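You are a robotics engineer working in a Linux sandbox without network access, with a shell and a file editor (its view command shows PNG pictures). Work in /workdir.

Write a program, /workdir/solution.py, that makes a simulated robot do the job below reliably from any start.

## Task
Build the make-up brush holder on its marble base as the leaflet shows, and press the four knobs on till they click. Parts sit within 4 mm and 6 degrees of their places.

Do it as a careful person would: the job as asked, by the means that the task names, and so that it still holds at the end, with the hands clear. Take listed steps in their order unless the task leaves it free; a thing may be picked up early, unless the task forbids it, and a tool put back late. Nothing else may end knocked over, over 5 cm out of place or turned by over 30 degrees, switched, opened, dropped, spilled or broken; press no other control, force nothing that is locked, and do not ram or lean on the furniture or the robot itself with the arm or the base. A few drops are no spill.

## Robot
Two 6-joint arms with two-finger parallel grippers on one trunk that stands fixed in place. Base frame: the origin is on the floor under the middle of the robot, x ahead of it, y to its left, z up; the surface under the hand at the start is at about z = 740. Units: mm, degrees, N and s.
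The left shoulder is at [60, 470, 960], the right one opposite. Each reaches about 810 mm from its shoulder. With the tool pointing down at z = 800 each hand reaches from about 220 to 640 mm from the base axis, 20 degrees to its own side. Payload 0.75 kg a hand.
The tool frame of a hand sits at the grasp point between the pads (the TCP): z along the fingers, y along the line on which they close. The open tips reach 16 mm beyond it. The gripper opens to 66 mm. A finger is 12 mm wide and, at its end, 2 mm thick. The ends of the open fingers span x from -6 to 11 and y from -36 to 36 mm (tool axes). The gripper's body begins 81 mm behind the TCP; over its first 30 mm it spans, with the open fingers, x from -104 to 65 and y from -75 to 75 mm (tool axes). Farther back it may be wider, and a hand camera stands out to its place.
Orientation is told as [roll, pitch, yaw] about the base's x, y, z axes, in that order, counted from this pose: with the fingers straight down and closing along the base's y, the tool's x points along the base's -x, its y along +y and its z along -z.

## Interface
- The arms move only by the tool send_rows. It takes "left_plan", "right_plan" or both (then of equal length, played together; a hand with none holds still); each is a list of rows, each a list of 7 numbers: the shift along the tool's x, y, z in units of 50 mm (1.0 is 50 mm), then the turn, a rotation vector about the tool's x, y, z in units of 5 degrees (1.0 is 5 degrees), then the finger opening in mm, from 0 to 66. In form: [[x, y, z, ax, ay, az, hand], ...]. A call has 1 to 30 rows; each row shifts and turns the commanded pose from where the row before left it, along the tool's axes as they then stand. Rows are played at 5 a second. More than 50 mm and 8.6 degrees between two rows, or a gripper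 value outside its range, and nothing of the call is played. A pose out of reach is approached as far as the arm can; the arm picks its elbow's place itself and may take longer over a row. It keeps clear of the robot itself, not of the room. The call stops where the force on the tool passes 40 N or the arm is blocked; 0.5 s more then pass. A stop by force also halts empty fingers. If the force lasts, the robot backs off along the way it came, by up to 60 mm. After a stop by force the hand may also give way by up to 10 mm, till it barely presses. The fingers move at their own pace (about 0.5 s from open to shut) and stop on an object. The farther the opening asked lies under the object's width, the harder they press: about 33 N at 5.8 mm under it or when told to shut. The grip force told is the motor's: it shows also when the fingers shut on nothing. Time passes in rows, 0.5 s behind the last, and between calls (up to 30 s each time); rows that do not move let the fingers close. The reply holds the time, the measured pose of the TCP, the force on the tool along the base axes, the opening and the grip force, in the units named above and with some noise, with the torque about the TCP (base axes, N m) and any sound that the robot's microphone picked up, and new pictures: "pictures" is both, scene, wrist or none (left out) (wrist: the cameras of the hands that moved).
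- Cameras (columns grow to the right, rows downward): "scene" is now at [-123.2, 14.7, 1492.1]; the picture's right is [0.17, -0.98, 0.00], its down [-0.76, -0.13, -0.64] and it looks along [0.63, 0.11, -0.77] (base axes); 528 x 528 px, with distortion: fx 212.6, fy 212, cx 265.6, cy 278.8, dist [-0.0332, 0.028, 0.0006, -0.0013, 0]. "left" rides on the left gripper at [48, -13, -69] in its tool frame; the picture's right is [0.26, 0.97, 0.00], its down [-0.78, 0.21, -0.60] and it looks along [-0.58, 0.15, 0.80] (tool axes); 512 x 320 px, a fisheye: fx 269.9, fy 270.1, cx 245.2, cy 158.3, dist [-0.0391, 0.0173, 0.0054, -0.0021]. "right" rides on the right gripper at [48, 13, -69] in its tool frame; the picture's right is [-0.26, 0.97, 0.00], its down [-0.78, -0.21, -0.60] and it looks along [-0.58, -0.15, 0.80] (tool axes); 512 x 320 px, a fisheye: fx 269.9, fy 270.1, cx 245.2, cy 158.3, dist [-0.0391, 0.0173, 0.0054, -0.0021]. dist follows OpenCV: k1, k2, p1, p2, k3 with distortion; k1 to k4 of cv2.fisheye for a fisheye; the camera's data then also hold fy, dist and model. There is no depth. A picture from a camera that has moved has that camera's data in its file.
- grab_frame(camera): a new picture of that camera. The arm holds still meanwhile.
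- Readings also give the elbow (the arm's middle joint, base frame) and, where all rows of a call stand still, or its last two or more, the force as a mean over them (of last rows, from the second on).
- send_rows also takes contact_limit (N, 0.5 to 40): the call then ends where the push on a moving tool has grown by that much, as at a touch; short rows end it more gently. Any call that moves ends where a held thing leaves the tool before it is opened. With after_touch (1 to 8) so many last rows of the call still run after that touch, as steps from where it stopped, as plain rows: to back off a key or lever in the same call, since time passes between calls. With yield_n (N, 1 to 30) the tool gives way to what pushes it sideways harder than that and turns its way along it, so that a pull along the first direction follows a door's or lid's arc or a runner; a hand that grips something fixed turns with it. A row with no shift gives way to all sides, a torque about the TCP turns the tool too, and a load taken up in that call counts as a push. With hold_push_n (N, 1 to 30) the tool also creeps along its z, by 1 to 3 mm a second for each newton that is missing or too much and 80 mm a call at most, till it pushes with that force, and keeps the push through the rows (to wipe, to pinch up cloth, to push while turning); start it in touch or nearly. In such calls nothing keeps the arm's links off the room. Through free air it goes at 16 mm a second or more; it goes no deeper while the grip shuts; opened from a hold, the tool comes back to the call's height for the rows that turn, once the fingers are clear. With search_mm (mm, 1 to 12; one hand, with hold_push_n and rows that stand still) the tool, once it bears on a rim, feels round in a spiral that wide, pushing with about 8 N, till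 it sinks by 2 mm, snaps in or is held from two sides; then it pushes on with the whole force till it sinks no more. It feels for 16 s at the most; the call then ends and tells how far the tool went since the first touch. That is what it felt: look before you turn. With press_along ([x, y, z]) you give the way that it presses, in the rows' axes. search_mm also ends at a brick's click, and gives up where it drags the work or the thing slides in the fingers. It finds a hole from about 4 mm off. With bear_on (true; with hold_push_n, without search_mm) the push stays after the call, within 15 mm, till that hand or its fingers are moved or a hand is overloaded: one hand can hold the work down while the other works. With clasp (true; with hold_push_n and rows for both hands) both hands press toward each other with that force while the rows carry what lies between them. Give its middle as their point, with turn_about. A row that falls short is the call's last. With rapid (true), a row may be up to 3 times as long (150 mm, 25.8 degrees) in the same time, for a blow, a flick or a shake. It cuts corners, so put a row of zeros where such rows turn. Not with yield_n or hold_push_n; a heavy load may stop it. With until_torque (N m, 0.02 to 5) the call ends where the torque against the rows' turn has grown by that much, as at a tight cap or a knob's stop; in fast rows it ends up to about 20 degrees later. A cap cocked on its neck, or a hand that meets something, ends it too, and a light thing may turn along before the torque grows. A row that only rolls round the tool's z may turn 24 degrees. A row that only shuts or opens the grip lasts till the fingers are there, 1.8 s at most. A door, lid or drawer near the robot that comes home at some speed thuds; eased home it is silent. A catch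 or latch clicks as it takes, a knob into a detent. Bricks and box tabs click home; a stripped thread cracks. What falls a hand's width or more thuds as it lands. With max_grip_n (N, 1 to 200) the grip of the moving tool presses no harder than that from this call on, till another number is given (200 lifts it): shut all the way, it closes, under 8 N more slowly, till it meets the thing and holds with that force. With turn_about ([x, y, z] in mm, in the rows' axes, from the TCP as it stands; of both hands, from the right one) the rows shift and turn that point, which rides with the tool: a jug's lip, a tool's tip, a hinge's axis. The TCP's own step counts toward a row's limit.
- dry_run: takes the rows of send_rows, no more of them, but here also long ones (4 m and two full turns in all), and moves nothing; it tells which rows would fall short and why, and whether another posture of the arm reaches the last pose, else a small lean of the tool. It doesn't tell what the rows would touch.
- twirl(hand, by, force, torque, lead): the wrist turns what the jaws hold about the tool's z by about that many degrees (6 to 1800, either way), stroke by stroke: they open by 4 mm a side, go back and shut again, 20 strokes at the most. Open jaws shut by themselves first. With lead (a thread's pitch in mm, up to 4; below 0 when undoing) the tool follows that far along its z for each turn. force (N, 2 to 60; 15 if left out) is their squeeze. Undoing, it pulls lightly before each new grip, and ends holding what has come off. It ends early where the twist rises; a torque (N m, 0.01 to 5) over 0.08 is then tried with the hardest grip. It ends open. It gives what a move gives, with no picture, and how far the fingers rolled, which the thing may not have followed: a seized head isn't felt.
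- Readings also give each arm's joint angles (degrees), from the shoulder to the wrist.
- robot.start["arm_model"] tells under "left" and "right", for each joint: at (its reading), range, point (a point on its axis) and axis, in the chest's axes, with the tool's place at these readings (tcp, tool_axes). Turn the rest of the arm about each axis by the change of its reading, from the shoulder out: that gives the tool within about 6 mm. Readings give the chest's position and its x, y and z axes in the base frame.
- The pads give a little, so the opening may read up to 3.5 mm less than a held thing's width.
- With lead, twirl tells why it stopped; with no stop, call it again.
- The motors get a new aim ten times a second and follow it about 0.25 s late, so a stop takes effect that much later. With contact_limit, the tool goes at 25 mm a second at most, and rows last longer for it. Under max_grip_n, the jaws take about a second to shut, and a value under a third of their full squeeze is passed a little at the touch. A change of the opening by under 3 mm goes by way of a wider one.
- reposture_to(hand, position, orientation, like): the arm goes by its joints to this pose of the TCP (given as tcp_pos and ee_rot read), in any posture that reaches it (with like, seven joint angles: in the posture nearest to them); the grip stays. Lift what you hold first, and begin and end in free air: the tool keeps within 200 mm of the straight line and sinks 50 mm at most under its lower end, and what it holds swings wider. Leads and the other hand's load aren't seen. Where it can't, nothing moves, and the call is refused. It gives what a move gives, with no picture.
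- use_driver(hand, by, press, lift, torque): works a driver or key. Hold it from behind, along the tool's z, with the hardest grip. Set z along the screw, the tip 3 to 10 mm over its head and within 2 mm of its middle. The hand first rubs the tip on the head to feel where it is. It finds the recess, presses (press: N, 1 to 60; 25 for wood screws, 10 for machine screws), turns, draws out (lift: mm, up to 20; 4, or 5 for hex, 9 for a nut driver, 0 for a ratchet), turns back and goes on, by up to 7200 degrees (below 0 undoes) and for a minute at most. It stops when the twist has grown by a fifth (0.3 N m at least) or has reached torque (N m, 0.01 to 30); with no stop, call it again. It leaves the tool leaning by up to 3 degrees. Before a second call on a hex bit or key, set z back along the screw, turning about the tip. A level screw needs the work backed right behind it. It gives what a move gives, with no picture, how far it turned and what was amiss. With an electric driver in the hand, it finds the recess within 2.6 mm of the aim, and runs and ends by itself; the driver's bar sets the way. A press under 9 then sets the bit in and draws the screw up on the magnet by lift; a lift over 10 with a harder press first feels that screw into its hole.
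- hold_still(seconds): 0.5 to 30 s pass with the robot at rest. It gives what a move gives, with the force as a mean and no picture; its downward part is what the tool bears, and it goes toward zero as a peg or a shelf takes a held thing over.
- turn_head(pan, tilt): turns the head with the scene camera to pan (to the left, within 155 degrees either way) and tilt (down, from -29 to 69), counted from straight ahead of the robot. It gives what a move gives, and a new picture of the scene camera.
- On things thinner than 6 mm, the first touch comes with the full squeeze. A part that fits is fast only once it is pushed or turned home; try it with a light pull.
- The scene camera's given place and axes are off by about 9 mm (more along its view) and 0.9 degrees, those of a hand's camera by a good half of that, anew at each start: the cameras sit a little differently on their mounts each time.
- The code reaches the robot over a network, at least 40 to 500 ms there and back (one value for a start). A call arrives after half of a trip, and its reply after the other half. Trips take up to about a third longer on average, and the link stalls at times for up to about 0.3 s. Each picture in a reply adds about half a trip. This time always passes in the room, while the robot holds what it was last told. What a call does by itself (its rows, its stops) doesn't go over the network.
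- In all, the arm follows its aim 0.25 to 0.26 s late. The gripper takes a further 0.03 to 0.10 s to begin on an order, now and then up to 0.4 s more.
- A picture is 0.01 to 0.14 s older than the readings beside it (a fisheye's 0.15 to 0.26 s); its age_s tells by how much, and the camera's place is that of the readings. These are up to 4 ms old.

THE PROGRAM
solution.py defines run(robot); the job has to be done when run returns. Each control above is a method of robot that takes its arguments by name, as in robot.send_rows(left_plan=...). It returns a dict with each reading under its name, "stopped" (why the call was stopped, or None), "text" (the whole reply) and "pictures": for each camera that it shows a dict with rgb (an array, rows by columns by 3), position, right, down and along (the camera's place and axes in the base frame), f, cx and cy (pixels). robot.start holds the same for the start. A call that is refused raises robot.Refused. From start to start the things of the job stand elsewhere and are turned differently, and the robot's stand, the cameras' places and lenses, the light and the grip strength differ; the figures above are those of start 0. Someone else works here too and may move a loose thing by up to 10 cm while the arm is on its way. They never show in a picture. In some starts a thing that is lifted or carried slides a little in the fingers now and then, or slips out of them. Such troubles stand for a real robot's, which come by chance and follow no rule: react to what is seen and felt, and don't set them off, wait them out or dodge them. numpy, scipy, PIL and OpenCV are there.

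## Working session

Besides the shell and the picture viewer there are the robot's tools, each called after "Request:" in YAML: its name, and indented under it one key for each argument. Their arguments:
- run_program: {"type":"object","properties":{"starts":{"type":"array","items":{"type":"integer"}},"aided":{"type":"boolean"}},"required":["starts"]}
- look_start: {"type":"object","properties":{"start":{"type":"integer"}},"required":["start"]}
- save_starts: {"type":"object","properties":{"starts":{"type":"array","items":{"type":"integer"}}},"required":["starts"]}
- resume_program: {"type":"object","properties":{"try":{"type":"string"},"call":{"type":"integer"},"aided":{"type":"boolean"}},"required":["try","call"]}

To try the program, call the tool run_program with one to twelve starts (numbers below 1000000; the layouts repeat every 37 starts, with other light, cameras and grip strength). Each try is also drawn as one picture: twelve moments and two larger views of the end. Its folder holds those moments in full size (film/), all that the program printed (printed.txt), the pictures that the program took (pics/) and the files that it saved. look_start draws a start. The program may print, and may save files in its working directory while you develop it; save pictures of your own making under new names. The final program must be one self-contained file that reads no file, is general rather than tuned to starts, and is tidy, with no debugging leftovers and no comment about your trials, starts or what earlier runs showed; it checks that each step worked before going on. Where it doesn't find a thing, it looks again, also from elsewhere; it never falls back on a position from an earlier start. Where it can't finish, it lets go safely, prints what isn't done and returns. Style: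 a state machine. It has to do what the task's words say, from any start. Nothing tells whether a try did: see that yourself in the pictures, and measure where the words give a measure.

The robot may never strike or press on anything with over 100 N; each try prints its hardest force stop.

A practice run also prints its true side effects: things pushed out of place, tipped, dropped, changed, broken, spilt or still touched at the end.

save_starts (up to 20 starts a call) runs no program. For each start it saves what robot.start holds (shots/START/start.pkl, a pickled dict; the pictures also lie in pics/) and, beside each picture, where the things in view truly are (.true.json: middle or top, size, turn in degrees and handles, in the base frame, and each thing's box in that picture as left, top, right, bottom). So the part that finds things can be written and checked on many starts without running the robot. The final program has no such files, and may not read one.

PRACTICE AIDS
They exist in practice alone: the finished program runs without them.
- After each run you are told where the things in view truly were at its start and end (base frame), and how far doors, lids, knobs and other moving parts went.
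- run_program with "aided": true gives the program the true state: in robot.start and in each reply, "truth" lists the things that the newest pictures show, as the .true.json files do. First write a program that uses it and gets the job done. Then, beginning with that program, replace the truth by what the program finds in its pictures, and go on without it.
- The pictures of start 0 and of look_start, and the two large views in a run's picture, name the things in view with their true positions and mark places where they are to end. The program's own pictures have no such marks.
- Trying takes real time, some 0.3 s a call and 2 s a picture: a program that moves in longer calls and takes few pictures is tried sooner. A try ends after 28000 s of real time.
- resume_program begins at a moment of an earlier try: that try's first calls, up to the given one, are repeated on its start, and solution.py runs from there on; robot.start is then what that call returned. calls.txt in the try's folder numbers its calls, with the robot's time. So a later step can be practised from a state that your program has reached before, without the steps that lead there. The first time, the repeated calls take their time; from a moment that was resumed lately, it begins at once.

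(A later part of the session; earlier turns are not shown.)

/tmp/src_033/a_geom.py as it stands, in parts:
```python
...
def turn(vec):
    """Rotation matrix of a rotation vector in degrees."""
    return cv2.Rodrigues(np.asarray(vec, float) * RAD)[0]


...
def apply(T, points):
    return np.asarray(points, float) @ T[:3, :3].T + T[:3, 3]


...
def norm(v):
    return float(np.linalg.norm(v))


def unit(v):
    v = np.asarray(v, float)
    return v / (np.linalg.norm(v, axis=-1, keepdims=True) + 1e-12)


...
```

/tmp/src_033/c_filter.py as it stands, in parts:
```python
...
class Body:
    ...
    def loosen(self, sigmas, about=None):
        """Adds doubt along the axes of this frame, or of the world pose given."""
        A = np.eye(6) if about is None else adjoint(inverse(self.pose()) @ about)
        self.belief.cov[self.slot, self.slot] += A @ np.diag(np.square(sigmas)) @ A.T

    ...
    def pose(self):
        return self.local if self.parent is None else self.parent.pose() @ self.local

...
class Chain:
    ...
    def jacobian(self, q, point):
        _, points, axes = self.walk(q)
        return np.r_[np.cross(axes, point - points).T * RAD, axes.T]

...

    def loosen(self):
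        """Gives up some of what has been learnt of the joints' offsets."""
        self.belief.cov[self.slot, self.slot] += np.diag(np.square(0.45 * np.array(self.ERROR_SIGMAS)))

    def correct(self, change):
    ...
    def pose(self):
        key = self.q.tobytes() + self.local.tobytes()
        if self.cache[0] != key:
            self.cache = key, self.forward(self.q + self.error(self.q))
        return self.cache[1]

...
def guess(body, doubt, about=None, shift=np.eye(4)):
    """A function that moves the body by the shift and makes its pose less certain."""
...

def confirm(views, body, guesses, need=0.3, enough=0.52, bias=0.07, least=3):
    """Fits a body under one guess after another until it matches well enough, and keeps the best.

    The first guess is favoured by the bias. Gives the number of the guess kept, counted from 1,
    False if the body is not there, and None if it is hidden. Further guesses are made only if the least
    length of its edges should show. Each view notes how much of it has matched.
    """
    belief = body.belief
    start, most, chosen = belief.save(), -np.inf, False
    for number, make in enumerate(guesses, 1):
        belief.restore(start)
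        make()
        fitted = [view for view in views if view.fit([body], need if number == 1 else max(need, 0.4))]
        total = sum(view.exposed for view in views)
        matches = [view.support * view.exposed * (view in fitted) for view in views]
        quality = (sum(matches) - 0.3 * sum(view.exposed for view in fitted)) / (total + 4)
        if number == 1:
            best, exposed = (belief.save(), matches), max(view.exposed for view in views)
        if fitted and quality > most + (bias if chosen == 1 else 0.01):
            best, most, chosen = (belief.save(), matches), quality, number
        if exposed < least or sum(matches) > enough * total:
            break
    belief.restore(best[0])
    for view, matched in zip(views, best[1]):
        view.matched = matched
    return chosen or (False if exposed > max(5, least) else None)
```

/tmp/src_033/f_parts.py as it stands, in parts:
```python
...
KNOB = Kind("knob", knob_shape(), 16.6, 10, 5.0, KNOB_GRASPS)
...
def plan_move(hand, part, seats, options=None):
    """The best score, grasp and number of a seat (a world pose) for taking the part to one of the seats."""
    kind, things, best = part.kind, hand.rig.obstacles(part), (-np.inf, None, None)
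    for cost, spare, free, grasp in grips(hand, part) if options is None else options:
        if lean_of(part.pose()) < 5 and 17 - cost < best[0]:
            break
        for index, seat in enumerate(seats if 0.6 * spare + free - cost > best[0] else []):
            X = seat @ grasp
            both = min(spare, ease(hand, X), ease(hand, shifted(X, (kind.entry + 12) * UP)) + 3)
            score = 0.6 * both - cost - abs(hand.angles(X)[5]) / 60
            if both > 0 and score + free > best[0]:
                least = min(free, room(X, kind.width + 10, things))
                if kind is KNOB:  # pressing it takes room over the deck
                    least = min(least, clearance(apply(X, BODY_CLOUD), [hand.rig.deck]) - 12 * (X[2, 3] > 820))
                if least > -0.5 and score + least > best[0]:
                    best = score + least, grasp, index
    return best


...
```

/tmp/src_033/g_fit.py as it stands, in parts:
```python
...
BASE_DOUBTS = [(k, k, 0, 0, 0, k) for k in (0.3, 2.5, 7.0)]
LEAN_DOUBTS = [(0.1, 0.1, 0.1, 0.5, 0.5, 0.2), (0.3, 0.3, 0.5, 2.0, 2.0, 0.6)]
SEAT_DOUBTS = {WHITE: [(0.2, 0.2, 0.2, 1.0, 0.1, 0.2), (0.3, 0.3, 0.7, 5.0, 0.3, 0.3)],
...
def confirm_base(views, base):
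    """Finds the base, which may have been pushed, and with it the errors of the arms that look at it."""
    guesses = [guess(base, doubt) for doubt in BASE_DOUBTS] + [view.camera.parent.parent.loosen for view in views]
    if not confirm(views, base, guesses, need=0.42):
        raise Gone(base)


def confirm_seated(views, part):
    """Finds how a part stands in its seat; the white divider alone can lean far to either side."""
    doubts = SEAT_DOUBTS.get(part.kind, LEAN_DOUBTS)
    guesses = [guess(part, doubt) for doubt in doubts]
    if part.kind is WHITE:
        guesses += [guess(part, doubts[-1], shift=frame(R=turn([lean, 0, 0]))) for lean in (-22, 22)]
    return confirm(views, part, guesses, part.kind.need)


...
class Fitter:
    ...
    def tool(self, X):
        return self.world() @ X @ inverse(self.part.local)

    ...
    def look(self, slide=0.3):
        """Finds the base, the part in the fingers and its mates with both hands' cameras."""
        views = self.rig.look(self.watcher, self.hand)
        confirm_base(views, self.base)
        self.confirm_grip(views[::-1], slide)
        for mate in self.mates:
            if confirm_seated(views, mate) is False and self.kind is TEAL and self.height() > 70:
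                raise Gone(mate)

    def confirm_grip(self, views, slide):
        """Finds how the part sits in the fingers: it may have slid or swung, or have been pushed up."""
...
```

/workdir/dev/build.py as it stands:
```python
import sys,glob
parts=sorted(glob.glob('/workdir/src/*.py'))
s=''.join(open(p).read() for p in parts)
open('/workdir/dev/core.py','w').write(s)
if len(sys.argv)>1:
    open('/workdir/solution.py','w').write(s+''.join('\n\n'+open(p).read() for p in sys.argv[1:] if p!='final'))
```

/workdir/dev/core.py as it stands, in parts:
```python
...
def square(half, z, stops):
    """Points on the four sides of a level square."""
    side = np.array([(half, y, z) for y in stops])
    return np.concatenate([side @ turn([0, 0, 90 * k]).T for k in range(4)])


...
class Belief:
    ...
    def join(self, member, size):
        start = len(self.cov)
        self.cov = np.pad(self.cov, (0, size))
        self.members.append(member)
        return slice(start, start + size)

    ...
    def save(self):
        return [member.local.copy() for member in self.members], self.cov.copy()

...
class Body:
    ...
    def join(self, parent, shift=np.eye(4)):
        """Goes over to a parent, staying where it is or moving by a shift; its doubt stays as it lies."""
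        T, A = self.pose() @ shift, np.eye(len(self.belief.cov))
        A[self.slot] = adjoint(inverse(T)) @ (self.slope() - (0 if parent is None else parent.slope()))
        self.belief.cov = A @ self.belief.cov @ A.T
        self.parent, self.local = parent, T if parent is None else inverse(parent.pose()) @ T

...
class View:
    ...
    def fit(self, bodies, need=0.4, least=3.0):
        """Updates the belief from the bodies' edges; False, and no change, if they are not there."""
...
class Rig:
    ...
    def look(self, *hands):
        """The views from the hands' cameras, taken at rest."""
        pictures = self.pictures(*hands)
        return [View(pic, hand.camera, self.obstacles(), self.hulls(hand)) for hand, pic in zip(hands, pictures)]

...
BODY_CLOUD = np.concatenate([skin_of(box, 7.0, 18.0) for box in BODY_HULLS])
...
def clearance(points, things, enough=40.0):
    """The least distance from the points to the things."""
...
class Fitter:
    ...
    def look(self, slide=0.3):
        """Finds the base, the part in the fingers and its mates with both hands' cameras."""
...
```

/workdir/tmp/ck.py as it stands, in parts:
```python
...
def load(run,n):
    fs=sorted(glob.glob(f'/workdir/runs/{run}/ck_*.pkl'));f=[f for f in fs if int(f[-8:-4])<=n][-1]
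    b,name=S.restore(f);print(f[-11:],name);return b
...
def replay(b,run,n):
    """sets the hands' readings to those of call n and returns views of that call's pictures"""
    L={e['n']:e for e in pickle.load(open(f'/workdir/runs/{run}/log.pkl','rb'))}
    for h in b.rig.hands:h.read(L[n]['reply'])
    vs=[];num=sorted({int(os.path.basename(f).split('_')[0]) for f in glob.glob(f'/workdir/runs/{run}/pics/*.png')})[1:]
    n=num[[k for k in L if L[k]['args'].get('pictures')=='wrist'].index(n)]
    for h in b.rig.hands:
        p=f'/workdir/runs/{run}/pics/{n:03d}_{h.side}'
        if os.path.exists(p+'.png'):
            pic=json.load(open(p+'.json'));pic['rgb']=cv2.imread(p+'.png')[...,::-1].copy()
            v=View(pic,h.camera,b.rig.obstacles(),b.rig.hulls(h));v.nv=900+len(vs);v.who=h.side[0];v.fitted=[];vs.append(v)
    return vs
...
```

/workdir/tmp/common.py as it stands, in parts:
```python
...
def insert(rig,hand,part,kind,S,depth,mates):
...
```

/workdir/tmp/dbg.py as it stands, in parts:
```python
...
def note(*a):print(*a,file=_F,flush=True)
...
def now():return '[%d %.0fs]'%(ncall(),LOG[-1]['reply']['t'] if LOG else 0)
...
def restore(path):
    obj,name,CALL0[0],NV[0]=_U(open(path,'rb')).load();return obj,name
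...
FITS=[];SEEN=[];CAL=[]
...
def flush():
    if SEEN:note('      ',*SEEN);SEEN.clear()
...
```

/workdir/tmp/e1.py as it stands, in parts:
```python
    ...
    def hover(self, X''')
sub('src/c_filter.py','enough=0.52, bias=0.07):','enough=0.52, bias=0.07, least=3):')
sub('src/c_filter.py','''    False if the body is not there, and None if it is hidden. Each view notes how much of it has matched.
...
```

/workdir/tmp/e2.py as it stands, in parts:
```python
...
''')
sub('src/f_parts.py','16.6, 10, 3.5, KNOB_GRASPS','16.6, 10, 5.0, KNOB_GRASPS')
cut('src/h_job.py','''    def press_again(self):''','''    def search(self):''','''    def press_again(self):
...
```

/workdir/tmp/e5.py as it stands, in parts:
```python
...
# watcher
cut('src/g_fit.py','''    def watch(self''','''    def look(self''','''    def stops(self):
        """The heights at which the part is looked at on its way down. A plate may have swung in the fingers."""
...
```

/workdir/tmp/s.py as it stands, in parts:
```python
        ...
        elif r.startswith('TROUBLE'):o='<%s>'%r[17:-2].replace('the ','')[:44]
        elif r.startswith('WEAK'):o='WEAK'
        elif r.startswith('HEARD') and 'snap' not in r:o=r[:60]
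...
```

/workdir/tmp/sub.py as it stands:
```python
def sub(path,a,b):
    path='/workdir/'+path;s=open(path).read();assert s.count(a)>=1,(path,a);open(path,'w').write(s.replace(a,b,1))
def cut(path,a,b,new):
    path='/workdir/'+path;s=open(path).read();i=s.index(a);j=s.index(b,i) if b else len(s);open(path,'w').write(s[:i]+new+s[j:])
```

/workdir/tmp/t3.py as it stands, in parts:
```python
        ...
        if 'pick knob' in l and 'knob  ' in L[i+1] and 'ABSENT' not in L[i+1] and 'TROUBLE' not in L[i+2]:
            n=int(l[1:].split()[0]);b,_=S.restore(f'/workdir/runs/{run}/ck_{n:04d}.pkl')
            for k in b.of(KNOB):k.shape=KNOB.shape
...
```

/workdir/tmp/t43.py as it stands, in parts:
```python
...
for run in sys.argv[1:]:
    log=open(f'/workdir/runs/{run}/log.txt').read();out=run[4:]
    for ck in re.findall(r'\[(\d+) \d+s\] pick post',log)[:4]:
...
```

```bash
cd /workdir; cat tmp/dbg.py; cat tmp/sub.py; head -c 600 runs/034_start22/calls.txt; ls runs/034_start22 | head; grep -n "BODY_HULLS\|^DECK" -A3 src/b_shapes.py | head -40
```

```text
import pickle,time,sys,types,io,os,traceback
np.set_printoptions(precision=1,suppress=True,linewidth=200)
LOG=[];ROBOT=[None];CALL0=[0];DRY=[0];NV=[0]
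_F=open('log.txt','w')
def note(*a):print(*a,file=_F,flush=True)
def ncall():return CALL0[0]+len(LOG)+DRY[0]
def now():return '[%d %.0fs]'%(ncall(),LOG[-1]['reply']['t'] if LOG else 0)
_call=Rig.call
def _logged(self,name,**a):
    r=_call(self,name,**a)
    LOG.append(dict(n=ncall()+1,name=name,args=a,reply={k:v for k,v in r.items() if k!='pictures'},aim={h.side:h.aim for h in self.hands},pose={h.side:h.pose() for h in self.hands}))
    if r.get('heard') or r['stopped']:note(now(),'HEARD',r.get('heard'),'STOP',r['stopped'])
    for h in self.hands:
        if h.load and r[h.side+'_gripper_force']<12:note(now(),'WEAK',h.load.name,r[h.side+'_gripper_force'],h.width,h.pose()[:3,3])
    return r
Rig.call=_logged
class _P(pickle.Pickler):
    def persistent_id(self,o):
        if o is ROBOT[0]:return 'robot'
        if isinstance(o,type) and o.__module__==__name__:return 'c:'+o.__name__
        if isinstance(o,Kind):return 'c:'+[k for k in('BASE','WHITE','TEAL','POST','PANE','FRAME','KNOB') if globals()[k] is o][0]
        if isinstance(o,BaseException):return 's:'+str(o)
class _U(pickle.Unpickler):
    def persistent_load(self,i):return ROBOT[0] if i=='robot' else i[2:] if i[0]=='s' else globals()[i[2:]]
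def checkpoint(obj,name):
    _P(open('ck_%04d.pkl'%ncall(),'wb')).dump((obj,name,ncall(),NV[0]))
def restore(path):
    obj,name,CALL0[0],NV[0]=_U(open(path,'rb')).load();return obj,name
_can=Hand.can_play
def _cp(self,a):
    DRY[0]+=1;ok=_can(self,a)
    if not ok:note('  dry run refused',self.side,self.chain.forward(a[-1])[:3,3])
    return ok
Hand.can_play=_cp
def variant(tag):
    os.makedirs('/tmp/var',exist_ok=True)
    for k in range(99):
        try:os.mkdir('/tmp/var/%s_%d'%(tag,k));return k
        except FileExistsError:pass
def draw(view,s=2):
    im=cv2.resize(view.pic['rgb'][...,::-1].copy(),None,fx=s,fy=s,interpolation=cv2.INTER_CUBIC)
    if view.fitted:
        uv,share,sl=view.edges(view.fitted);uv=uv[:,:2]
        for p,sh in zip(uv,share):cv2.circle(im,tuple(int(v) for v in ((p+.5)*s-.5)*16),10,(0,255,0) if sh>0.04 else (255,128,0),-1,cv2.LINE_AA,4)
    cv2.imwrite('v%03d.jpg'%view.nv,im[::-1,::-1])
_look=Rig.look
def _llook(self,*hands):
    vs=_look(self,*hands)
    for v,h in zip(vs,hands):v.nv=NV[0];NV[0]+=1;v.who=h.side[0];v.fitted=[];draw(v)
    return vs
Rig.look=_llook
FITS=[];SEEN=[];CAL=[]
_fit=View.fit
def _lfit(self,bodies,*a,**k):
    ok=_fit(self,bodies,*a,**k)
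    if bodies[0].name=='tool':CAL.append(self.support);return ok
    self.fitted+=[b for b in bodies if b not in self.fitted]
    FITS.append('%s%s%.2f/%d'%(self.who,':' if ok else '!',self.support,self.exposed));return ok
View.fit=_lfit
_confirm=confirm
def confirm(views,body,*a,**k):
    FITS.clear();r=_confirm(views,body,*a,**k)
    SEEN.append('%s %s %s;'%(body.name.split()[0][:5],{1:'',False:'ABSENT',None:'hid'}.get(r,'#%s'%r),' '.join(FITS[:45 if len(views)>2 else 6])));SEEN[0]=SEEN[0] if SEEN[0][0]=='v' else 'v%d '%views[0].nv+SEEN[0]
    for v in views:draw(v)
    return r
def flush():
    if SEEN:note('      ',*SEEN);SEEN.clear()
_locate=locate
def locate(c,body,*a,**k):
    FITS.clear();r=_locate(c,body,*a,**k);draw(c.view);flush();note('   locate v%d'%c.view.nv,body.name,r,*FITS,*((body.place(),round(yaw_of(body.pose()))) if r else ()));return r
def foff(f,p=(0,0,0)):return np.r_[apply(f.pose(),p)-p,turn_of(f.pose()[:3,:3])].round(1)
def logged(cls,name,after):
    old=getattr(cls,name)
    def new(self,*a,**k):
        r=old(self,*a,**k);flush();note(now(),name,*after(self,r,a));return r
    setattr(cls,name,new)
def spread(b,o):
    A=adjoint(inverse(b.pose()))@(b.slope()-o.slope());return np.sqrt(np.maximum(np.diag(A@b.belief.cov@A.T),0))
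for _n in('look','hover','press','trace'):logged(Fitter,_n,lambda f,r,a,n=_n:(foff(f),)+((spread(f.part,f.base)[:3],*[twist_of(inverse(m.seat)@m.local) for m in f.mates[:2]]) if n=='look' else ()))
logged(Rig,'calibrate',lambda r,_,a:(a[0].side,a[0].calibrated,(inverse(Hand.MOUNTS[a[0].side])@a[0].camera.local)[:3,3],sorted(np.reshape(CAL[-27:],(9,3)).mean(1).round(2).tolist())[::-2]))
logged(Build,'note_knobs',lambda b,r,a:[k.place()[:2].round() for k in b.loose(KNOB)])
logged(Build,'slide_base',lambda b,r,a:(a[0].side,'goal',a[2][:2,3],round(yaw_of(a[2]))))
logged(Build,'restage',lambda b,r,a:(a[0].name,a[0].place(),round(lean_of(a[0].pose()))))
logged(Build,'study',lambda b,r,a:(b.part.placed,b.part.centre(),'lean',round(lean_of(b.part.pose())),round(bearing(b.part.pose()[:3,2]))))
logged(Hunt,'find',lambda h,r,a:(h.part.name,r,h.part.centre(),h.part.pose()[:3,2].round(2).tolist()))
_pick=pick
def pick(hand,part,g):
    note(now(),'pick',part.name,hand.side,part.place(),'lean',round(lean_of(part.pose())),'tilt',round(lean_of(g@frame(R=DOWN))));_pick(hand,part,g);flush()
def wrap_state(name):
    old=getattr(Build,name)
    def new(self):
        flush();note(now(),'==',name,*([self.fitter.kind.name,self.fitter.attempts] if name in('seat','release') else []))
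        if name in('fetch','carry','recover','place_base','search'):checkpoint(self,name)
        try:r=old(self)
        except Exception as e:flush();note(now(),'TROUBLE',repr(e));raise
        if name=='check':flush();note('   left at',twist_of(inverse(self.part.seat)@self.part.local))
        return r
    setattr(Build,name,new)
for _n in STATES if 'STATES' in globals() else ('wake','survey','place_base','fetch','carry','seat','release','check','recover','search','study','press_again','shove','carry_on','change_view','give_up','finish','rescue'):
    if hasattr(Build,_n):wrap_state(_n)
RESUME=None
def run(robot):
    ROBOT[0]=robot
    try:
        if RESUME:
            b,name=restore(RESUME);b.wake=getattr(b,name)
            for h in b.rig.hands:h.read(robot.start)
        else:b=Build(robot)
        b.run()
    except Exception:flush();note(traceback.format_exc()[-900:]);print('CRASH')
    finally:pickle.dump(LOG,open('log.pkl','wb'));note(now(),'END cpu %.0f'%time.process_time())
def sub(path,a,b):
    path='/workdir/'+path;s=open(path).read();assert s.count(a)>=1,(path,a);open(path,'w').write(s.replace(a,b,1))
def cut(path,a,b,new):
    path='/workdir/'+path;s=open(path).read();i=s.index(a);j=s.index(b,i) if b else len(s);open(path,'w').write(s[:i]+new+s[j:])
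1 1.6 s reposture_to
2 3.1 s reposture_to
3 3.3 s dry_run
4 4.7 s send_rows
5 6.2 s send_rows
6 7.1 s send_rows
7 9.2 s send_rows
8 10.1 s send_rows
9 11.8 s send_rows
10 12.7 s send_rows
11 14.2 s send_rows
12 15.2 s dry_run
13 17.9 s send_rows
14 18.8 s send_rows
15 19.4 s dry_run
16 22.2 s send_rows
17 22.4 s dry_run
18 23.7 s send_rows
19 25.2 s send_rows
20 26.1 s send_rows
21 27.8 s send_rows
22 28.7 s send_rows
23 30.4 s send_rows
24 31.3 s send_rows
25 32.8 s send_rows
26 33.3 s dry_run
27 36.0 s send_rows
28 37.0 s send_rows
29 37.8 s dry_run
30 38.9 s send_rows
31 39.8 s send_rows
32calls.txt
film
film.png
pics
printed.txt
solution.py
245:DECK = block_shape(((-300, -620, 800), (188, 620, 835)))  # the plate that the arms stand on
246-RACK = block_shape(((-75, -27, 0), (75, 223, 10)), ((-31, -17, 0), (-17, 217, 29)), ((17, -17, 0), (31, 217, 29)))
247-BOARD = block_shape(((-172, -125, 0), (28, 125, 9)), ((-15, -112, 0), (15, 112, 22)),
248-                    ((-162, 20, 0), (-38, 30, 21)), ((-162, 80, 0), (-38, 90, 21)))
--
260:BODY_HULLS = ([(x, y, z) for x in (-22, 22) for y in (-75, 75) for z in (-81, -110)],
261-              [(x, y, z) for x in (-30, 30) for y in (-32, 32) for z in (-81, -230)],
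262-              [(x, y, z) for x in (-106, -30) for y in (-26, 26) for z in (-81, -140)],
263-              [(x, y, z) for x in (22, 68) for y in (-28, 28) for z in (-58, -100)])
```

```bash
cd /workdir; python - <<'E'
import sys;sys.path.insert(0,'tmp')
from sub import *
sub('src/f_parts.py','''                if kind is KNOB:  # pressing it takes room over the deck
                    least = min(least, clearance(apply(X, BODY_CLOUD), [hand.rig.deck]) - 12 * (X[2, 3] > 820))
''','''                if kind is KNOB and X[2, 3] > 820:  # pressing it on takes room under the gripper's body
                    body = apply(X, BODY_CLOUD)
                    least = min(least, clearance(body, things if X[2, 0] > 0 else [hand.rig.deck]) - 12)
''')
E
ls -d runs/033*; grep -n "== carry\|look\|== fetch" runs/033_start$(ls -d runs/033* | head -1 | sed 's/.*start//')/log.txt | tail -22 | cut -c1-160; sed -n 1,80p src/cb_hunt.py | head -5; grep -n "def " src/a_geom.py; head -30 src/a_geom.py
```

```text
runs/033_start182
runs/033_start186
runs/033_start190
runs/033_start193
runs/033_start196
runs/033_start197
runs/033_start198
runs/033_start200
runs/033_start201
runs/033_start202
runs/033_start203
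runs/033_start204
331:[480 790s] == fetch
341:[496 828s] == fetch
344:[510 861s] == carry
346:[517 880s] look [ 0.8 -0.4 16.2 -0.6  1.8 -0.3] [0.4 0.4 0.3] [ 0.2  1.   1.  -0.2  0.   0.2]
350:[521 884s] look [-0.6 -0.4 13.5  0.1  0.1  0.2] [0.4 0.4 0.3] [ 0.1  1.1  1.  -0.2  0.1  0.3]
356:[527 891s] look [ 0.6  0.4  1.3 -0.1  0.7  0.1] [0.5 0.4 0.3] [-0.7  1.1  0.9 -0.2  0.   0.3]
363:[532 898s] == fetch
366:[547 934s] == carry
368:[548 935s] look [ 1.1 -0.5 20.6 -1.6 -0.9  0.2] [0.4 0.5 0.3] [-0.8  0.9  0.8 -0.2  0.1  0.4]
372:[550 938s] look [ 1.9 -0.8 13.  -0.3 -0.3 -0. ] [0.3 0.5 0.3] [-0.8  1.   0.7 -0.2  0.   0.4]
378:[555 944s] look [-0.5  1.5  1.2  0.3  0.3  0.7] [0.3 0.5 0.3] [-1.2 -0.   0.6 -0.3 -0.1  0.1]
385:[560 951s] == fetch
388:[574 980s] == carry
390:[577 985s] look [ 0.3 -1.5 20.6  1.9  1.9 -0.2] [0.5 0.4 0.4] [-0.5 -0.3  0.7 -0.3  0.  -0. ]
394:[580 989s] look [ 0.7 -1.1 13.6  0.   0.1  0. ] [0.5 0.5 0.3] [-0.4 -0.5  0.8 -0.3  0.1 -0.1]
400:[584 995s] look [ 2.7 -0.8  1.   0.2 -0.5 -0.3] [0.5 0.5 0.4] [-1.3 -1.5  1.  -0.2  0.2  0.1]
407:[589 1002s] == fetch
410:[601 1025s] == carry
412:[604 1033s] look [ 0.1  0.3 22.6 -0.5 -1.   0.7] [0.4 0.3 0.6] [-0.5  0.3  0.9 -0.2  0.1 -0.2]
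416:[606 1035s] look [ 1.1  0.5 12.8 -0.1 -0.1  0.4] [0.3 0.3 0.5] [-0.5  0.5  0.8 -0.2  0.2 -0.3]
422:[610 1041s] look [-1.5  2.2  2.7 -0.6 -0.9  0.1] [0.3 0.3 0.5] [-1.5 -1.7  1.1 -0.2  0.1 -0.4]
429:[615 1048s] == fetch


# ---------------------------------------------------------------- finding a part that lies anyhow

class Hunt:
19:def turn(vec):
24:def turn_of(R):
29:def frame(pos=(0, 0, 0), R=None, yaw=0.0):
36:def inverse(T):
40:def apply(T, points):
44:def twist(v):
48:def twist_of(T):
52:def shifted(T, d):
56:def about(point, vec):
61:def raised(height):
65:def gap(A, B):
70:def nudged(T, v):
74:def adjoint(T):
82:def norm(v):
86:def unit(v):
91:def wrap(angle, period=360.0):
95:def yaw_of(T):
99:def lean_of(T):
103:def bearing(v):
107:def hand_axes(heading, tilt=0.0):
112:def read_pose(reply, side):
117:def project(pic, P):
136:def rays(pic, uv):
145:def sample(image, uv, nearest=False, border=0):
"""Builds the make-up brush holder: dividers, posts, panes, frame and knobs on the marble base."""
import contextlib
import heapq
import itertools

import cv2
import numpy as np
from scipy.spatial import ConvexHull
from scipy.spatial.transform import Rotation

# ---------------------------------------------------------------- geometry

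TABLE_Z = 740.0
DOWN = np.diag([-1.0, 1.0, -1.0])
UP = np.array([0.0, 0.0, 1.0])
RAD = np.pi / 180


def turn(vec):
    """Rotation matrix of a rotation vector in degrees."""
    return cv2.Rodrigues(np.asarray(vec, float) * RAD)[0]


def turn_of(R):
    """Rotation vector, in degrees, of a rotation matrix."""
    return Rotation.from_matrix(R).as_rotvec(degrees=True)


def frame(pos=(0, 0, 0), R=None, yaw=0.0):
    T = np.eye(4)
```

```bash
cd /workdir; python dev/build.py tmp/dbg.py; cat > tmp/t90.py <<'E'
from ck import *
import re,time
runs=sys.argv[1:]
for run in runs:
    L=pickle.load(open(f'/workdir/runs/{run}/log.pkl','rb'))
    pics=[e['n'] for e in L if e['args'].get('pictures')=='wrist' and len([k for k in e['args'] if k.endswith('_plan')])==2]
    out=[]
    for l in open(f'/workdir/runs/{run}/log.txt'):
        m=re.match(r'\[(\d+) \d+s\] == carry$',l.strip())
        if not m:continue
        n=int(m.group(1))
        b,name=S.restore(f'/workdir/runs/{run}/ck_{n:04d}.pkl');f=b.fitter
        o=f.kind.name.split()[0][:2]
        for k in [p for p in pics if p>n][:2]:
            vs=replay(b,run,k);vs.sort(key=lambda v:v.camera is f.hand.camera)
            b.rig.look=lambda *h:vs
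            try:f.look(2.0)
            except Trouble as e:o+=' TR';break
            work=[b.base]+[p for p in b.parts if p.seat is not None]
            for v in vs:
                s=b.rig.belief.save();v.fit(work);b.rig.belief.restore(s);o+=' %.2f/%d'%(v.support,v.exposed)
        out.append(o)
    print(run,' | '.join(out),flush=True)
E
cd tmp; time (python t90.py 033_start182 033_start186 033_start190 > a.txt & python t90.py 033_start193 033_start196 033_start197 > b.txt; wait); cat a.txt b.txt
```

```text
033_start182 wh 0.90/52 0.89/33 0.91/41 0.89/27 | te 0.81/51 0.69/38 0.79/49 0.76/32 | po 0.72/52 0.73/27 0.71/46 0.64/22 | po 0.74/61 0.74/21 0.76/60 0.71/28 | po 0.69/70 0.78/30 0.69/66 0.76/15 | po 0.69/76 0.75/53 0.67/75 0.74/37 | pi 0.67/89 0.66/75 0.68/89 0.67/75 | pi 0.64/100 0.67/76 0.64/94 0.69/71 | pi 0.65/93 0.63/74 0.67/93 0.67/73 | pi 0.66/83 0.67/83 0.63/83 0.66/79 | to 0.63/58 0.65/40 0.64/57 0.65/37 | kn 0.71/62 0.47/25 0.73/61 0.44/22 | kn 0.69/91 0.70/44 0.68/90 0.69/42 | kn 0.65/74 0.71/66 0.65/72 0.76/65 | kn 0.71/99 0.69/55 0.71/99 0.70/54
033_start186 wh 0.89/45 0.89/33 0.88/39 0.91/27 | te 0.78/52 0.64/38 0.77/50 0.64/34 | po 0.79/43 0.68/26 0.78/39 0.63/24 | po 0.69/60 0.67/39 0.68/56 0.68/33 | po 0.71/78 0.77/45 0.68/74 0.76/41 | po 0.63/83 0.67/71 0.61/82 0.66/65 | pi 0.66/83 0.55/74 0.66/79 0.56/73 | pi 0.58/78 0.57/73 0.59/74 0.61/84 | pi 0.57/93 0.53/74 0.57/93 0.53/75 | pi 0.58/91 0.55/81 0.57/91 0.55/78 | to 0.62/89 0.66/39 0.60/89 0.68/36 | kn 0.60/97 0.74/71 0.61/94 0.73/73 | kn 0.60/93 0.62/37 0.59/89 0.63/38 | kn 0.60/85 0.59/63 0.59/76 0.60/62 | kn 0.57/115 0.53/91 0.57/115 0.55/90
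033_start190 wh 0.83/45 0.89/42 0.86/40 0.89/35 | te 0.73/53 0.70/43 0.73/51 0.67/41 | po 0.80/42 0.62/24 0.78/38 0.56/22 | po 0.74/57 0.60/40 0.74/52 0.59/33 | po 0.76/64 0.72/44 0.75/61 0.71/39 | po 0.69/91 0.65/70 0.68/90 0.62/60 | pi 0.57/81 0.58/82 0.58/77 0.60/86 | pi 0.49/81 0.63/90 0.47/77 0.66/85 | pi 0.47/89 0.62/85 0.49/88 0.64/92 | pi 0.52/91 0.60/96 0.52/91 0.60/91 | to 0.61/104 0.47/60 0.60/102 0.46/54 | kn 0.59/78 0.67/65 0.59/90 0.69/64 | kn 0.65/72 0.54/35 0.65/69 0.57/42 | kn 0.64/91 0.70/53 0.65/90 0.68/55 | kn 0.70/111 0.63/84 0.70/111 0.63/87
033_start193 wh 0.82/54 0.89/44 0.84/45 0.89/38 | te 0.75/52 0.63/44 0.74/50 0.66/43 | po 0.67/38 0.82/5 0.66/39 0.85/4 | po 0.55/41 0.39/6 0.56/42 0.46/6 | po 0.59/58 0.41/40 0.60/55 0.43/30 | po 0.66/75 0.64/39 0.69/75 0.68/39 | po 0.62/82 0.65/55 0.62/72 0.68/43 | pi 0.65/108 0.52/88 0.65/108 0.52/96 | pi 0.59/98 0.53/103 0.57/94 0.56/100 | pi 0.59/103 0.49/90 0.57/103 0.54/96 | pi 0.56/92 0.50/110 0.59/85 0.50/103 | to 0.51/106 0.58/40 0.52/100 0.58/37 | kn 0.53/86 0.68/20 0.53/83 0.68/22 | kn 0.59/85 0.62/56 0.59/82 0.65/59 | kn 0.51/97 0.64/69 0.51/95 0.62/65 | kn 0.57/102 0.55/69 0.57/102 0.56/71
033_start196 wh 0.91/52 0.89/53 0.91/41 0.90/45 | te 0.80/57 0.77/49 0.80/57 0.79/48 | po 0.85/45 0.40/20 0.86/38 0.37/16 | po 0.77/52 0.72/40 0.76/51 0.65/36 | po 0.76/67 0.82/32 0.74/62 0.83/28 | po 0.71/73 0.64/52 0.71/71 0.66/41 | pi 0.68/99 0.62/101 0.71/92 0.60/105 | pi 0.62/97 0.68/106 0.64/96 0.67/104 | pi 0.63/96 0.62/115 0.63/89 0.62/111 | pi 0.61/102 0.62/119 0.63/101 0.61/114 | to 0.58/89 0.66/35 0.54/84 0.68/39 | kn 0.76/62 0.57/28 0.77/61 0.56/28 | kn 0.72/95 0.60/48 0.71/95 0.62/45 | kn 0.61/89 0.63/76 0.61/83 0.64/67 | kn 0.73/117 0.67/49 0.73/117 0.68/55 | kn 0.63/118 0.65/55 0.62/115 0.70/47
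033_start197 wh 0.88/45 0.91/40 0.91/40 0.85/37 | te 0.80/57 0.61/49 0.81/57 0.64/42 | po 0.69/43 0.71/13 0.69/40 0.78/16 | po 0.67/54 0.68/38 0.66/50 0.61/22 | po 0.69/65 0.72/37 0.68/63 0.67/38 | po 0.62/76 0.73/51 0.64/64 0.72/39 | pi 0.73/108 0.54/93 0.73/102 0.58/96 | pi 0.67/98 0.58/70 0.69/98 0.60/73 | pi 0.63/104 0.54/104 0.64/95 0.53/95 | pi 0.64/100 0.52/92 0.65/100 0.52/95 | to 0.53/105 0.52/64 0.54/101 0.52/62 | kn TR | kn 0.69/96 0.60/65 0.71/90 0.58/66 | kn 0.58/90 0.69/19 0.59/82 0.67/21 | kn 0.57/91 0.73/68 0.54/87 0.74/65 | kn 0.64/116 0.62/74 0.64/116 0.60/77
real	4m9.670s
user	7m56.518s
sys	0m1.536s
```

```bash
cd /workdir; python - <<'E'
import sys;sys.path.insert(0,'tmp')
from sub import *
sub('src/c_filter.py','''    def loosen(self):
        """Gives up some of what has been learnt of the joints' offsets."""
        self.belief.cov[self.slot, self.slot] += np.diag(np.square(0.45 * np.array(self.ERROR_SIGMAS)))
''','''    def loosen(self, shift=(0, 0, 0)):
        """Gives up some of what has been learnt of the joints' offsets, and changes them to shift the tool."""
        sigmas = np.array(self.ERROR_SIGMAS)
        self.belief.cov[self.slot, self.slot] += np.diag(np.square(0.45 * sigmas))
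        rates = self.jacobian(self.q, self.pose()[:3, 3])[:3] * sigmas[:6]
        self.local = self.local + np.r_[sigmas[:6] * (np.linalg.pinv(rates) @ shift), np.zeros(4)]
''')
sub('src/c_filter.py','''def confirm(views, body, guesses, need=0.3, enough=0.52, bias=0.07, least=3):
    """Fits a body under''','''def confirm(views, body, guesses, need=0.3, enough=0.52, bias=0.07, least=3, also=()):
    """Fits a body, and any others, under''')
sub('src/c_filter.py','view.fit([body], need if','view.fit([body, *also], need if')
sub('src/g_fit.py','''def confirm_seated(''','''def realign(view, base):
    """Seeks far and wide for the errors of an arm whose view does not match what is built. True if they were others."""
    chain, saved = view.camera.parent.parent, view.belief.save()
    built = [part for part in view.bodies if part.parent is base]
    guesses = [guess(base, BASE_DOUBTS[0])] + [functools.partial(chain.loosen, shift) for shift in ARM_SHIFTS]
    if (confirm([view], base, guesses, need=0.2, enough=0.45, bias=0.1, least=15, also=built) or 1) > 1:
        return True
    view.belief.restore(saved)
    return False


def confirm_seated(''')
sub('src/g_fit.py','''LEAN_DOUBTS =''','''ARM_SHIFTS = [turn([0, 0, yaw]) @ (radius, 0, 0) for radius, step in ((0, 360), (16, 60), (32, 30))
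              for yaw in range(0, 360, step)]
LEAN_DOUBTS =''')
sub('src/a_geom.py','import heapq','import functools\nimport heapq')
E
python dev/build.py tmp/dbg.py; cat > tmp/t91.py <<'E'
from ck import *
import re,time
rng=np.random.default_rng(1)
for run in sys.argv[1:]:
    L=pickle.load(open(f'/workdir/runs/{run}/log.pkl','rb'))
    pics=[e['n'] for e in L if e['args'].get('pictures')=='wrist' and len([k for k in e['args'] if k.endswith('_plan')])==2]
    ns=[int(m.group(1)) for l in open(f'/workdir/runs/{run}/log.txt') for m in [re.match(r'\[(\d+) \d+s\] == carry$',l.strip())] if m]
    for n in [ns[3],ns[8]]+ns[-5:]:
        b,name=S.restore(f'/workdir/runs/{run}/ck_{n:04d}.pkl');f=b.fitter
        o=f.kind.name.split()[0][:2]
        k=[p for p in pics if p>n][0]
        vs=replay(b,run,k);vs.sort(key=lambda v:v.camera is f.hand.camera)
        b.rig.look=lambda *h:vs
        try:f.look(2.0)
        except Trouble as e:continue
        good=f.pose()[:3,3];s0=b.rig.belief.save()
        for trial in range(2):
            b.rig.belief.restore(s0)
            d=unit(rng.normal(size=3)*(1,1,.3))*rng.uniform(8,30)
            f.hand.chain.loosen(d);b.rig.belief.cov=s0[1].copy()
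            vs=replay(b,run,k);vs.sort(key=lambda v:v.camera is f.hand.camera)
            t=time.time();S.SEEN.clear();r=realign(vs[1],b.base)
            print(run[-3:],o,'d%.0f'%norm(d),r,'err',f.pose()[:3,3]-good,'%.0fs'%(time.time()-t),S.SEEN[0][5:70],'m%.2f'%(vs[1].matched/vs[1].exposed),flush=True)
E
cd tmp; time (python t91.py 033_start182 033_start190 > a.txt & python t91.py 033_start193 033_start196 > b.txt; wait); cat a.txt b.txt
```

```text
182 po d29 True err [1.1 2.7 2.8] 2s marbl #7 l!0.10/33 l!0.21/28 l!0.24/35 l!0.16/33 l!0.23/32 l!0.24 m0.68
182 po d17 True err [0.1 0.3 0.1] 0s marbl #2 l!0.06/24 l:0.74/21; m0.74
182 pi d20 True err [-0.1 -0.3 -0.4] 2s marbl #2 l!0.11/78 l:0.63/74; m0.63
182 pi d18 True err [-0.3 -0.4 -0.2] 1s marbl #2 l!0.12/72 l:0.63/73; m0.63
182 to d14 True err [-0.6 -0.8 -1.1] 1s marbl #2 l!0.19/35 l:0.65/37; m0.65
182 to d30 True err [-3.8  1.7  6.3] 5s marbl #2 l!0.19/48 l:0.44/46 l!0.24/50 l!0.37/57 l!0.32/51 l!0.36 m0.36
182 kn d14 True err [ 0.7 -0.2 -1.1] 1s marbl #2 l!0.06/25 l:0.47/23; m0.47
182 kn d22 False err [-7.8  4.7 20.2] 3s marbl ABSENT l!0.15/27 l!0.30/30 l!0.35/18 l!0.20/30 l!0.16/36 l! m0.00
182 kn d9 True err [-0.1 -0.6  1.2] 0s marbl #2 l!0.19/51 l:0.68/45; m0.68
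182 kn d22 True err [-0.3 -0.3  0.5] 1s marbl #4 l!0.12/42 l!0.19/42 l!0.32/39 l:0.70/43; m0.70
182 kn d26 True err [ 0.  -0.3 -0.2] 0s marbl #3 l!0.10/64 l!0.25/62 l:0.72/66; m0.72
182 kn d11 True err [-0.1 -0.1  0. ] 0s marbl #2 l!0.12/77 l:0.71/67; m0.71
182 kn d12 True err [0. 0. 0.] 1s marbl #2 l!0.08/50 l:0.68/55; m0.68
182 kn d27 True err [0. 0. 0.] 3s marbl #5 l!0.10/46 l!0.09/48 l!0.13/57 l!0.17/51 l:0.69/55; m0.69
190 po d14 True err [-0.2 -0.1 -0.1] 0s marbl #2 r!0.09/31 r:0.60/40; m0.60
190 po d26 True err [-0.4 -0.1  0. ] 3s marbl #17 r!0.15/31 r!0.21/33 r!0.16/19 r!0.15/28 r!0.16/30 r!0.1 m0.61
190 pi d26 True err [-0.3  0.2 -0.8] 1s marbl #5 l!0.12/49 l!0.25/52 l!0.25/52 l!0.25/79 l:0.63/83; m0.63
190 pi d28 True err [-0.5  0.1 -0.2] 4s marbl #3 l!0.07/84 l!0.18/96 l:0.63/85; m0.63
190 to d23 True err [-0.   0.5  0.2] 1s marbl #3 r!0.12/71 r!0.18/67 r:0.47/60; m0.47
190 to d23 True err [-0.   0.5  0.3] 3s marbl #4 r!0.07/56 r!0.22/60 r!0.23/48 r:0.47/60; m0.47
190 kn d26 True err [ 3.6  1.  -4. ] 8s marbl #5 l:0.20/55 l:0.45/62 l!0.23/45 l!0.27/66 l:0.46/66; m0.46
190 kn d16 True err [-0.1  0.5 -0.1] 0s marbl #2 l!0.14/64 l:0.67/65; m0.67
190 kn d17 True err [0.5 0.7 0.1] 1s marbl #6 r!0.08/22 r!0.23/32 r!0.11/20 r!0.10/11 r!0.16/29 r:0.54 m0.54
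190 kn d10 True err [0.4 0.7 0.2] 0s marbl #2 r!0.17/35 r:0.54/34; m0.54
190 kn d22 True err [-0.2  0.4 -0.1] 0s marbl #2 l!0.06/49 l:0.69/53; m0.69
190 kn d26 True err [-0.6  0.6  0.5] 0s marbl #3 l!0.16/57 l!0.21/55 l:0.69/53; m0.69
190 kn d30 True err [ 0.1  0.1 -0.3] 1s marbl #6 r!0.09/67 r!0.18/72 r!0.15/60 r!0.16/61 r!0.16/59 r:0.63 m0.63
190 kn d14 True err [ 0.1  0.  -0.2] 0s marbl #2 r!0.07/79 r:0.63/84; m0.63
193 po d29 False err [ 37.4 -13.8   6.8] 0s marbl hid r!0.00/0; m0.00
193 po d17 False err [ 14.4 -18.7  -1.4] 0s marbl hid r!0.02/4; m0.00
193 pi d20 True err [ 0.5  0.1 -0.1] 0s marbl #2 l!0.09/92 l:0.53/102; m0.53
193 pi d18 True err [ 0.3  0.  -0.1] 0s marbl #2 l!0.08/86 l:0.53/102; m0.53
193 to d14 True err [-0.1 -0.  -0. ] 0s marbl #2 r!0.18/39 r:0.58/40; m0.58
193 to d30 False err [  3.1 -18.5  23.9] 4s marbl ABSENT r!0.13/40 r!0.32/44 r!0.15/37 r!0.24/48 r!0.38/42 r! m0.00
193 kn d14 True err [-1.4 -2.9  3. ] 0s marbl #2 r!0.06/30 r:0.54/22; m0.54
193 kn d22 False err [ 5.8  8.4 20.1] 0s marbl hid r!0.19/5; m0.00
193 kn d9 True err [-0.   0.7  0.3] 0s marbl #2 l!0.09/61 l:0.62/56; m0.62
193 kn d22 True err [0.1 0.6 0.1] 1s marbl #2 l!0.16/33 l:0.61/56; m0.61
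193 kn d26 True err [-0.3 -0.8  2.2] 2s marbl #3 r!0.11/75 r!0.22/80 r:0.56/68; m0.56
193 kn d11 True err [ 0.1  0.3 -0. ] 0s marbl #2 r!0.10/72 r:0.64/70; m0.64
193 kn d12 True err [-0.1 -0.2 -0.4] 1s marbl #2 r!0.07/69 r:0.55/68; m0.55
193 kn d27 True err [-0.  -0.3 -0.3] 3s marbl #5 r!0.08/74 r!0.26/68 r!0.20/74 r!0.27/70 r:0.55/68; m0.55
196 po d14 True err [-0.3  0.1  0.8] 0s marbl #2 r!0.11/29 r:0.72/40; m0.72
196 po d26 True err [ 0.4  0.  -0.5] 1s marbl #7 r!0.12/40 r!0.32/35 r!0.19/30 r!0.14/33 r!0.16/42 r!0.17 m0.63
196 pi d26 True err [-0.   0.  -0.5] 2s marbl #4 l!0.11/98 l!0.19/103 l!0.17/95 l:0.62/115; m0.62
196 pi d28 True err [-0.2 -0.1 -0.1] 1s marbl #3 l!0.11/94 l!0.23/75 l:0.62/115; m0.62
196 kn d23 True err [-0.2 -0.1  0.3] 1s marbl #8 r!0.07/20 r!0.34/18 r!0.34/18 r!0.29/14 r!0.30/15 r!0.32 m0.57
196 kn d23 True err [-0.2 -0.1  0.4] 1s marbl #4 r!0.05/50 r!0.12/45 r!0.17/36 r:0.58/28; m0.58
196 kn d26 True err [-0.3 -0.3 -0.2] 3s marbl #6 r!0.08/37 r!0.18/37 r!0.09/33 r!0.13/31 r!0.22/40 r:0.61 m0.61
196 kn d16 True err [-0.3 -0.3 -0.4] 0s marbl #2 r!0.15/37 r:0.58/48; m0.58
196 kn d17 True err [-0.5  0.3  0.7] 2s marbl #2 r!0.10/63 r:0.63/77; m0.63
196 kn d10 True err [-0.5  0.2  0.8] 1s marbl #2 r:0.24/79 r:0.63/77; m0.63
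196 kn d22 True err [ 1.3  1.4 -0.9] 1s marbl #3 r!0.11/52 r!0.14/57 r:0.55/47; m0.55
196 kn d26 True err [-0.2  0.   0.3] 9s marbl #7 r!0.12/68 r!0.21/65 r!0.21/65 r!0.18/64 r!0.17/64 r!0.14 m0.68
196 kn d30 True err [-0.4  0.1  0.2] 1s marbl #6 r!0.14/38 r!0.24/40 r!0.22/37 r!0.13/40 r!0.16/46 r:0.66 m0.66
196 kn d14 True err [-0.4  0.1  0.2] 1s marbl #2 r!0.17/45 r:0.65/55; m0.65
real	1m7.843s
user	2m13.972s
sys	0m0.400s
```

```bash
cd /workdir; python - <<'E'
import sys;sys.path.insert(0,'tmp')
from sub import *
cut('src/g_fit.py','def realign(','def confirm_seated(','''def realign(view, base):
    """Seeks far and wide for the errors of an arm whose view does not match what has been built."""
    chain, saved = view.camera.parent.parent, view.belief.save()
    built = [part for part in view.bodies if part.parent is base]
    matches = view.fit([base, *built], need=0.3, least=12) or view.exposed < 12
    view.belief.restore(saved)
    guesses = [functools.partial(chain.loosen, shift) for shift in ARM_SHIFTS]
    if not matches and not confirm([view], base, guesses, need=0.4, enough=0.55, bias=0.01, also=built):
        view.belief.restore(saved)


''')
sub('src/g_fit.py','''        confirm_base(views, self.base)
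        self.confirm_grip(''','''        confirm_base(views, self.base)
        for view in views:
            realign(view, self.base)
        self.confirm_grip(''')
sub('tmp/dbg.py','''def foff(''','''_realign=realign
def realign(view,base):
    ch=view.camera.parent.parent;p=ch.pose()[:3,3].copy();n=len(SEEN);FITS.clear();_realign(view,base)
    if len(SEEN)>n:flush();note(now(),'REALIGN',view.who,'moved',ch.pose()[:3,3]-p,'%.2f'%(view.matched/max(view.exposed,1)))
    else:SEEN.append('all '+FITS[0]+';')
def foff(''')
sub('tmp/s.py',"        elif r.startswith('WEAK')","        elif r.startswith('REALIGN'):o='<'+r+'>'\n        elif r.startswith('WEAK')")
E
python dev/build.py tmp/dbg.py; cd tmp; sed -i 's/print(run\[-3:\].*/print(run[-3:],o,"d%.0f"%norm(d),"err",f.pose()[:3,3]-good,"%.0fs"%(time.time()-t),flush=True)/' t91.py; python t91.py 033_start186 > a.txt & python t91.py 033_start198 > b.txt; wait; cat a.txt b.txt
```

```text
186 po d29 err [-0.1  0.   0.1] 1s
186 po d17 err [-0.2  0.   0.1] 1s
186 pi d20 err [ 0.1 -0.3 -0. ] 6s
186 pi d18 err [-0.1 -0.5  0.2] 7s
186 to d14 err [ 0.7 -1.8  1.2] 0s
186 to d30 err [  7.3 -16.8  23.2] 0s
186 kn d14 err [-0.5 -0.6 -0.1] 1s
186 kn d22 err [-0.5 -0.7 -0.2] 0s
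186 kn d9 err [-0.3 -0.2 -0.2] 0s
186 kn d22 err [-0.5 -0.  -0. ] 1s
186 kn d26 err [-0.9 -0.6 -0. ] 1s
186 kn d11 err [-0.9 -0.6  0.1] 1s
186 kn d12 err [-0.   0.1 -0.1] 6s
186 kn d27 err [-0.   0.1 -0.1] 3s
198 po d29 err [-1.1  1.8  0.7] 2s
198 po d17 err [-0.1  1.2  0.1] 0s
198 pi d20 err [-0.1  0.4 -0.2] 1s
198 pi d18 err [-0.3  0.2  0. ] 1s
198 to d14 err [ 0.1  0.1 -0.3] 0s
198 to d30 err [-6.2 -7.3 10.8] 5s
198 kn d14 err [0.2 0.1 0.3] 1s
198 kn d22 err [-5.  -3.7  3.5] 1s
198 kn d9 err [-0.2 -0.3  0.3] 0s
198 kn d22 err [-0.2 -0.3  0.4] 1s
198 kn d26 err [ 0.2 -0.1 -0.1] 1s
198 kn d11 err [ 0.3 -0.  -0.3] 1s
198 kn d12 err [ 0.1  0.1 -0.1] 1s
198 kn d27 err [0.  0.1 0. ] 4s
```

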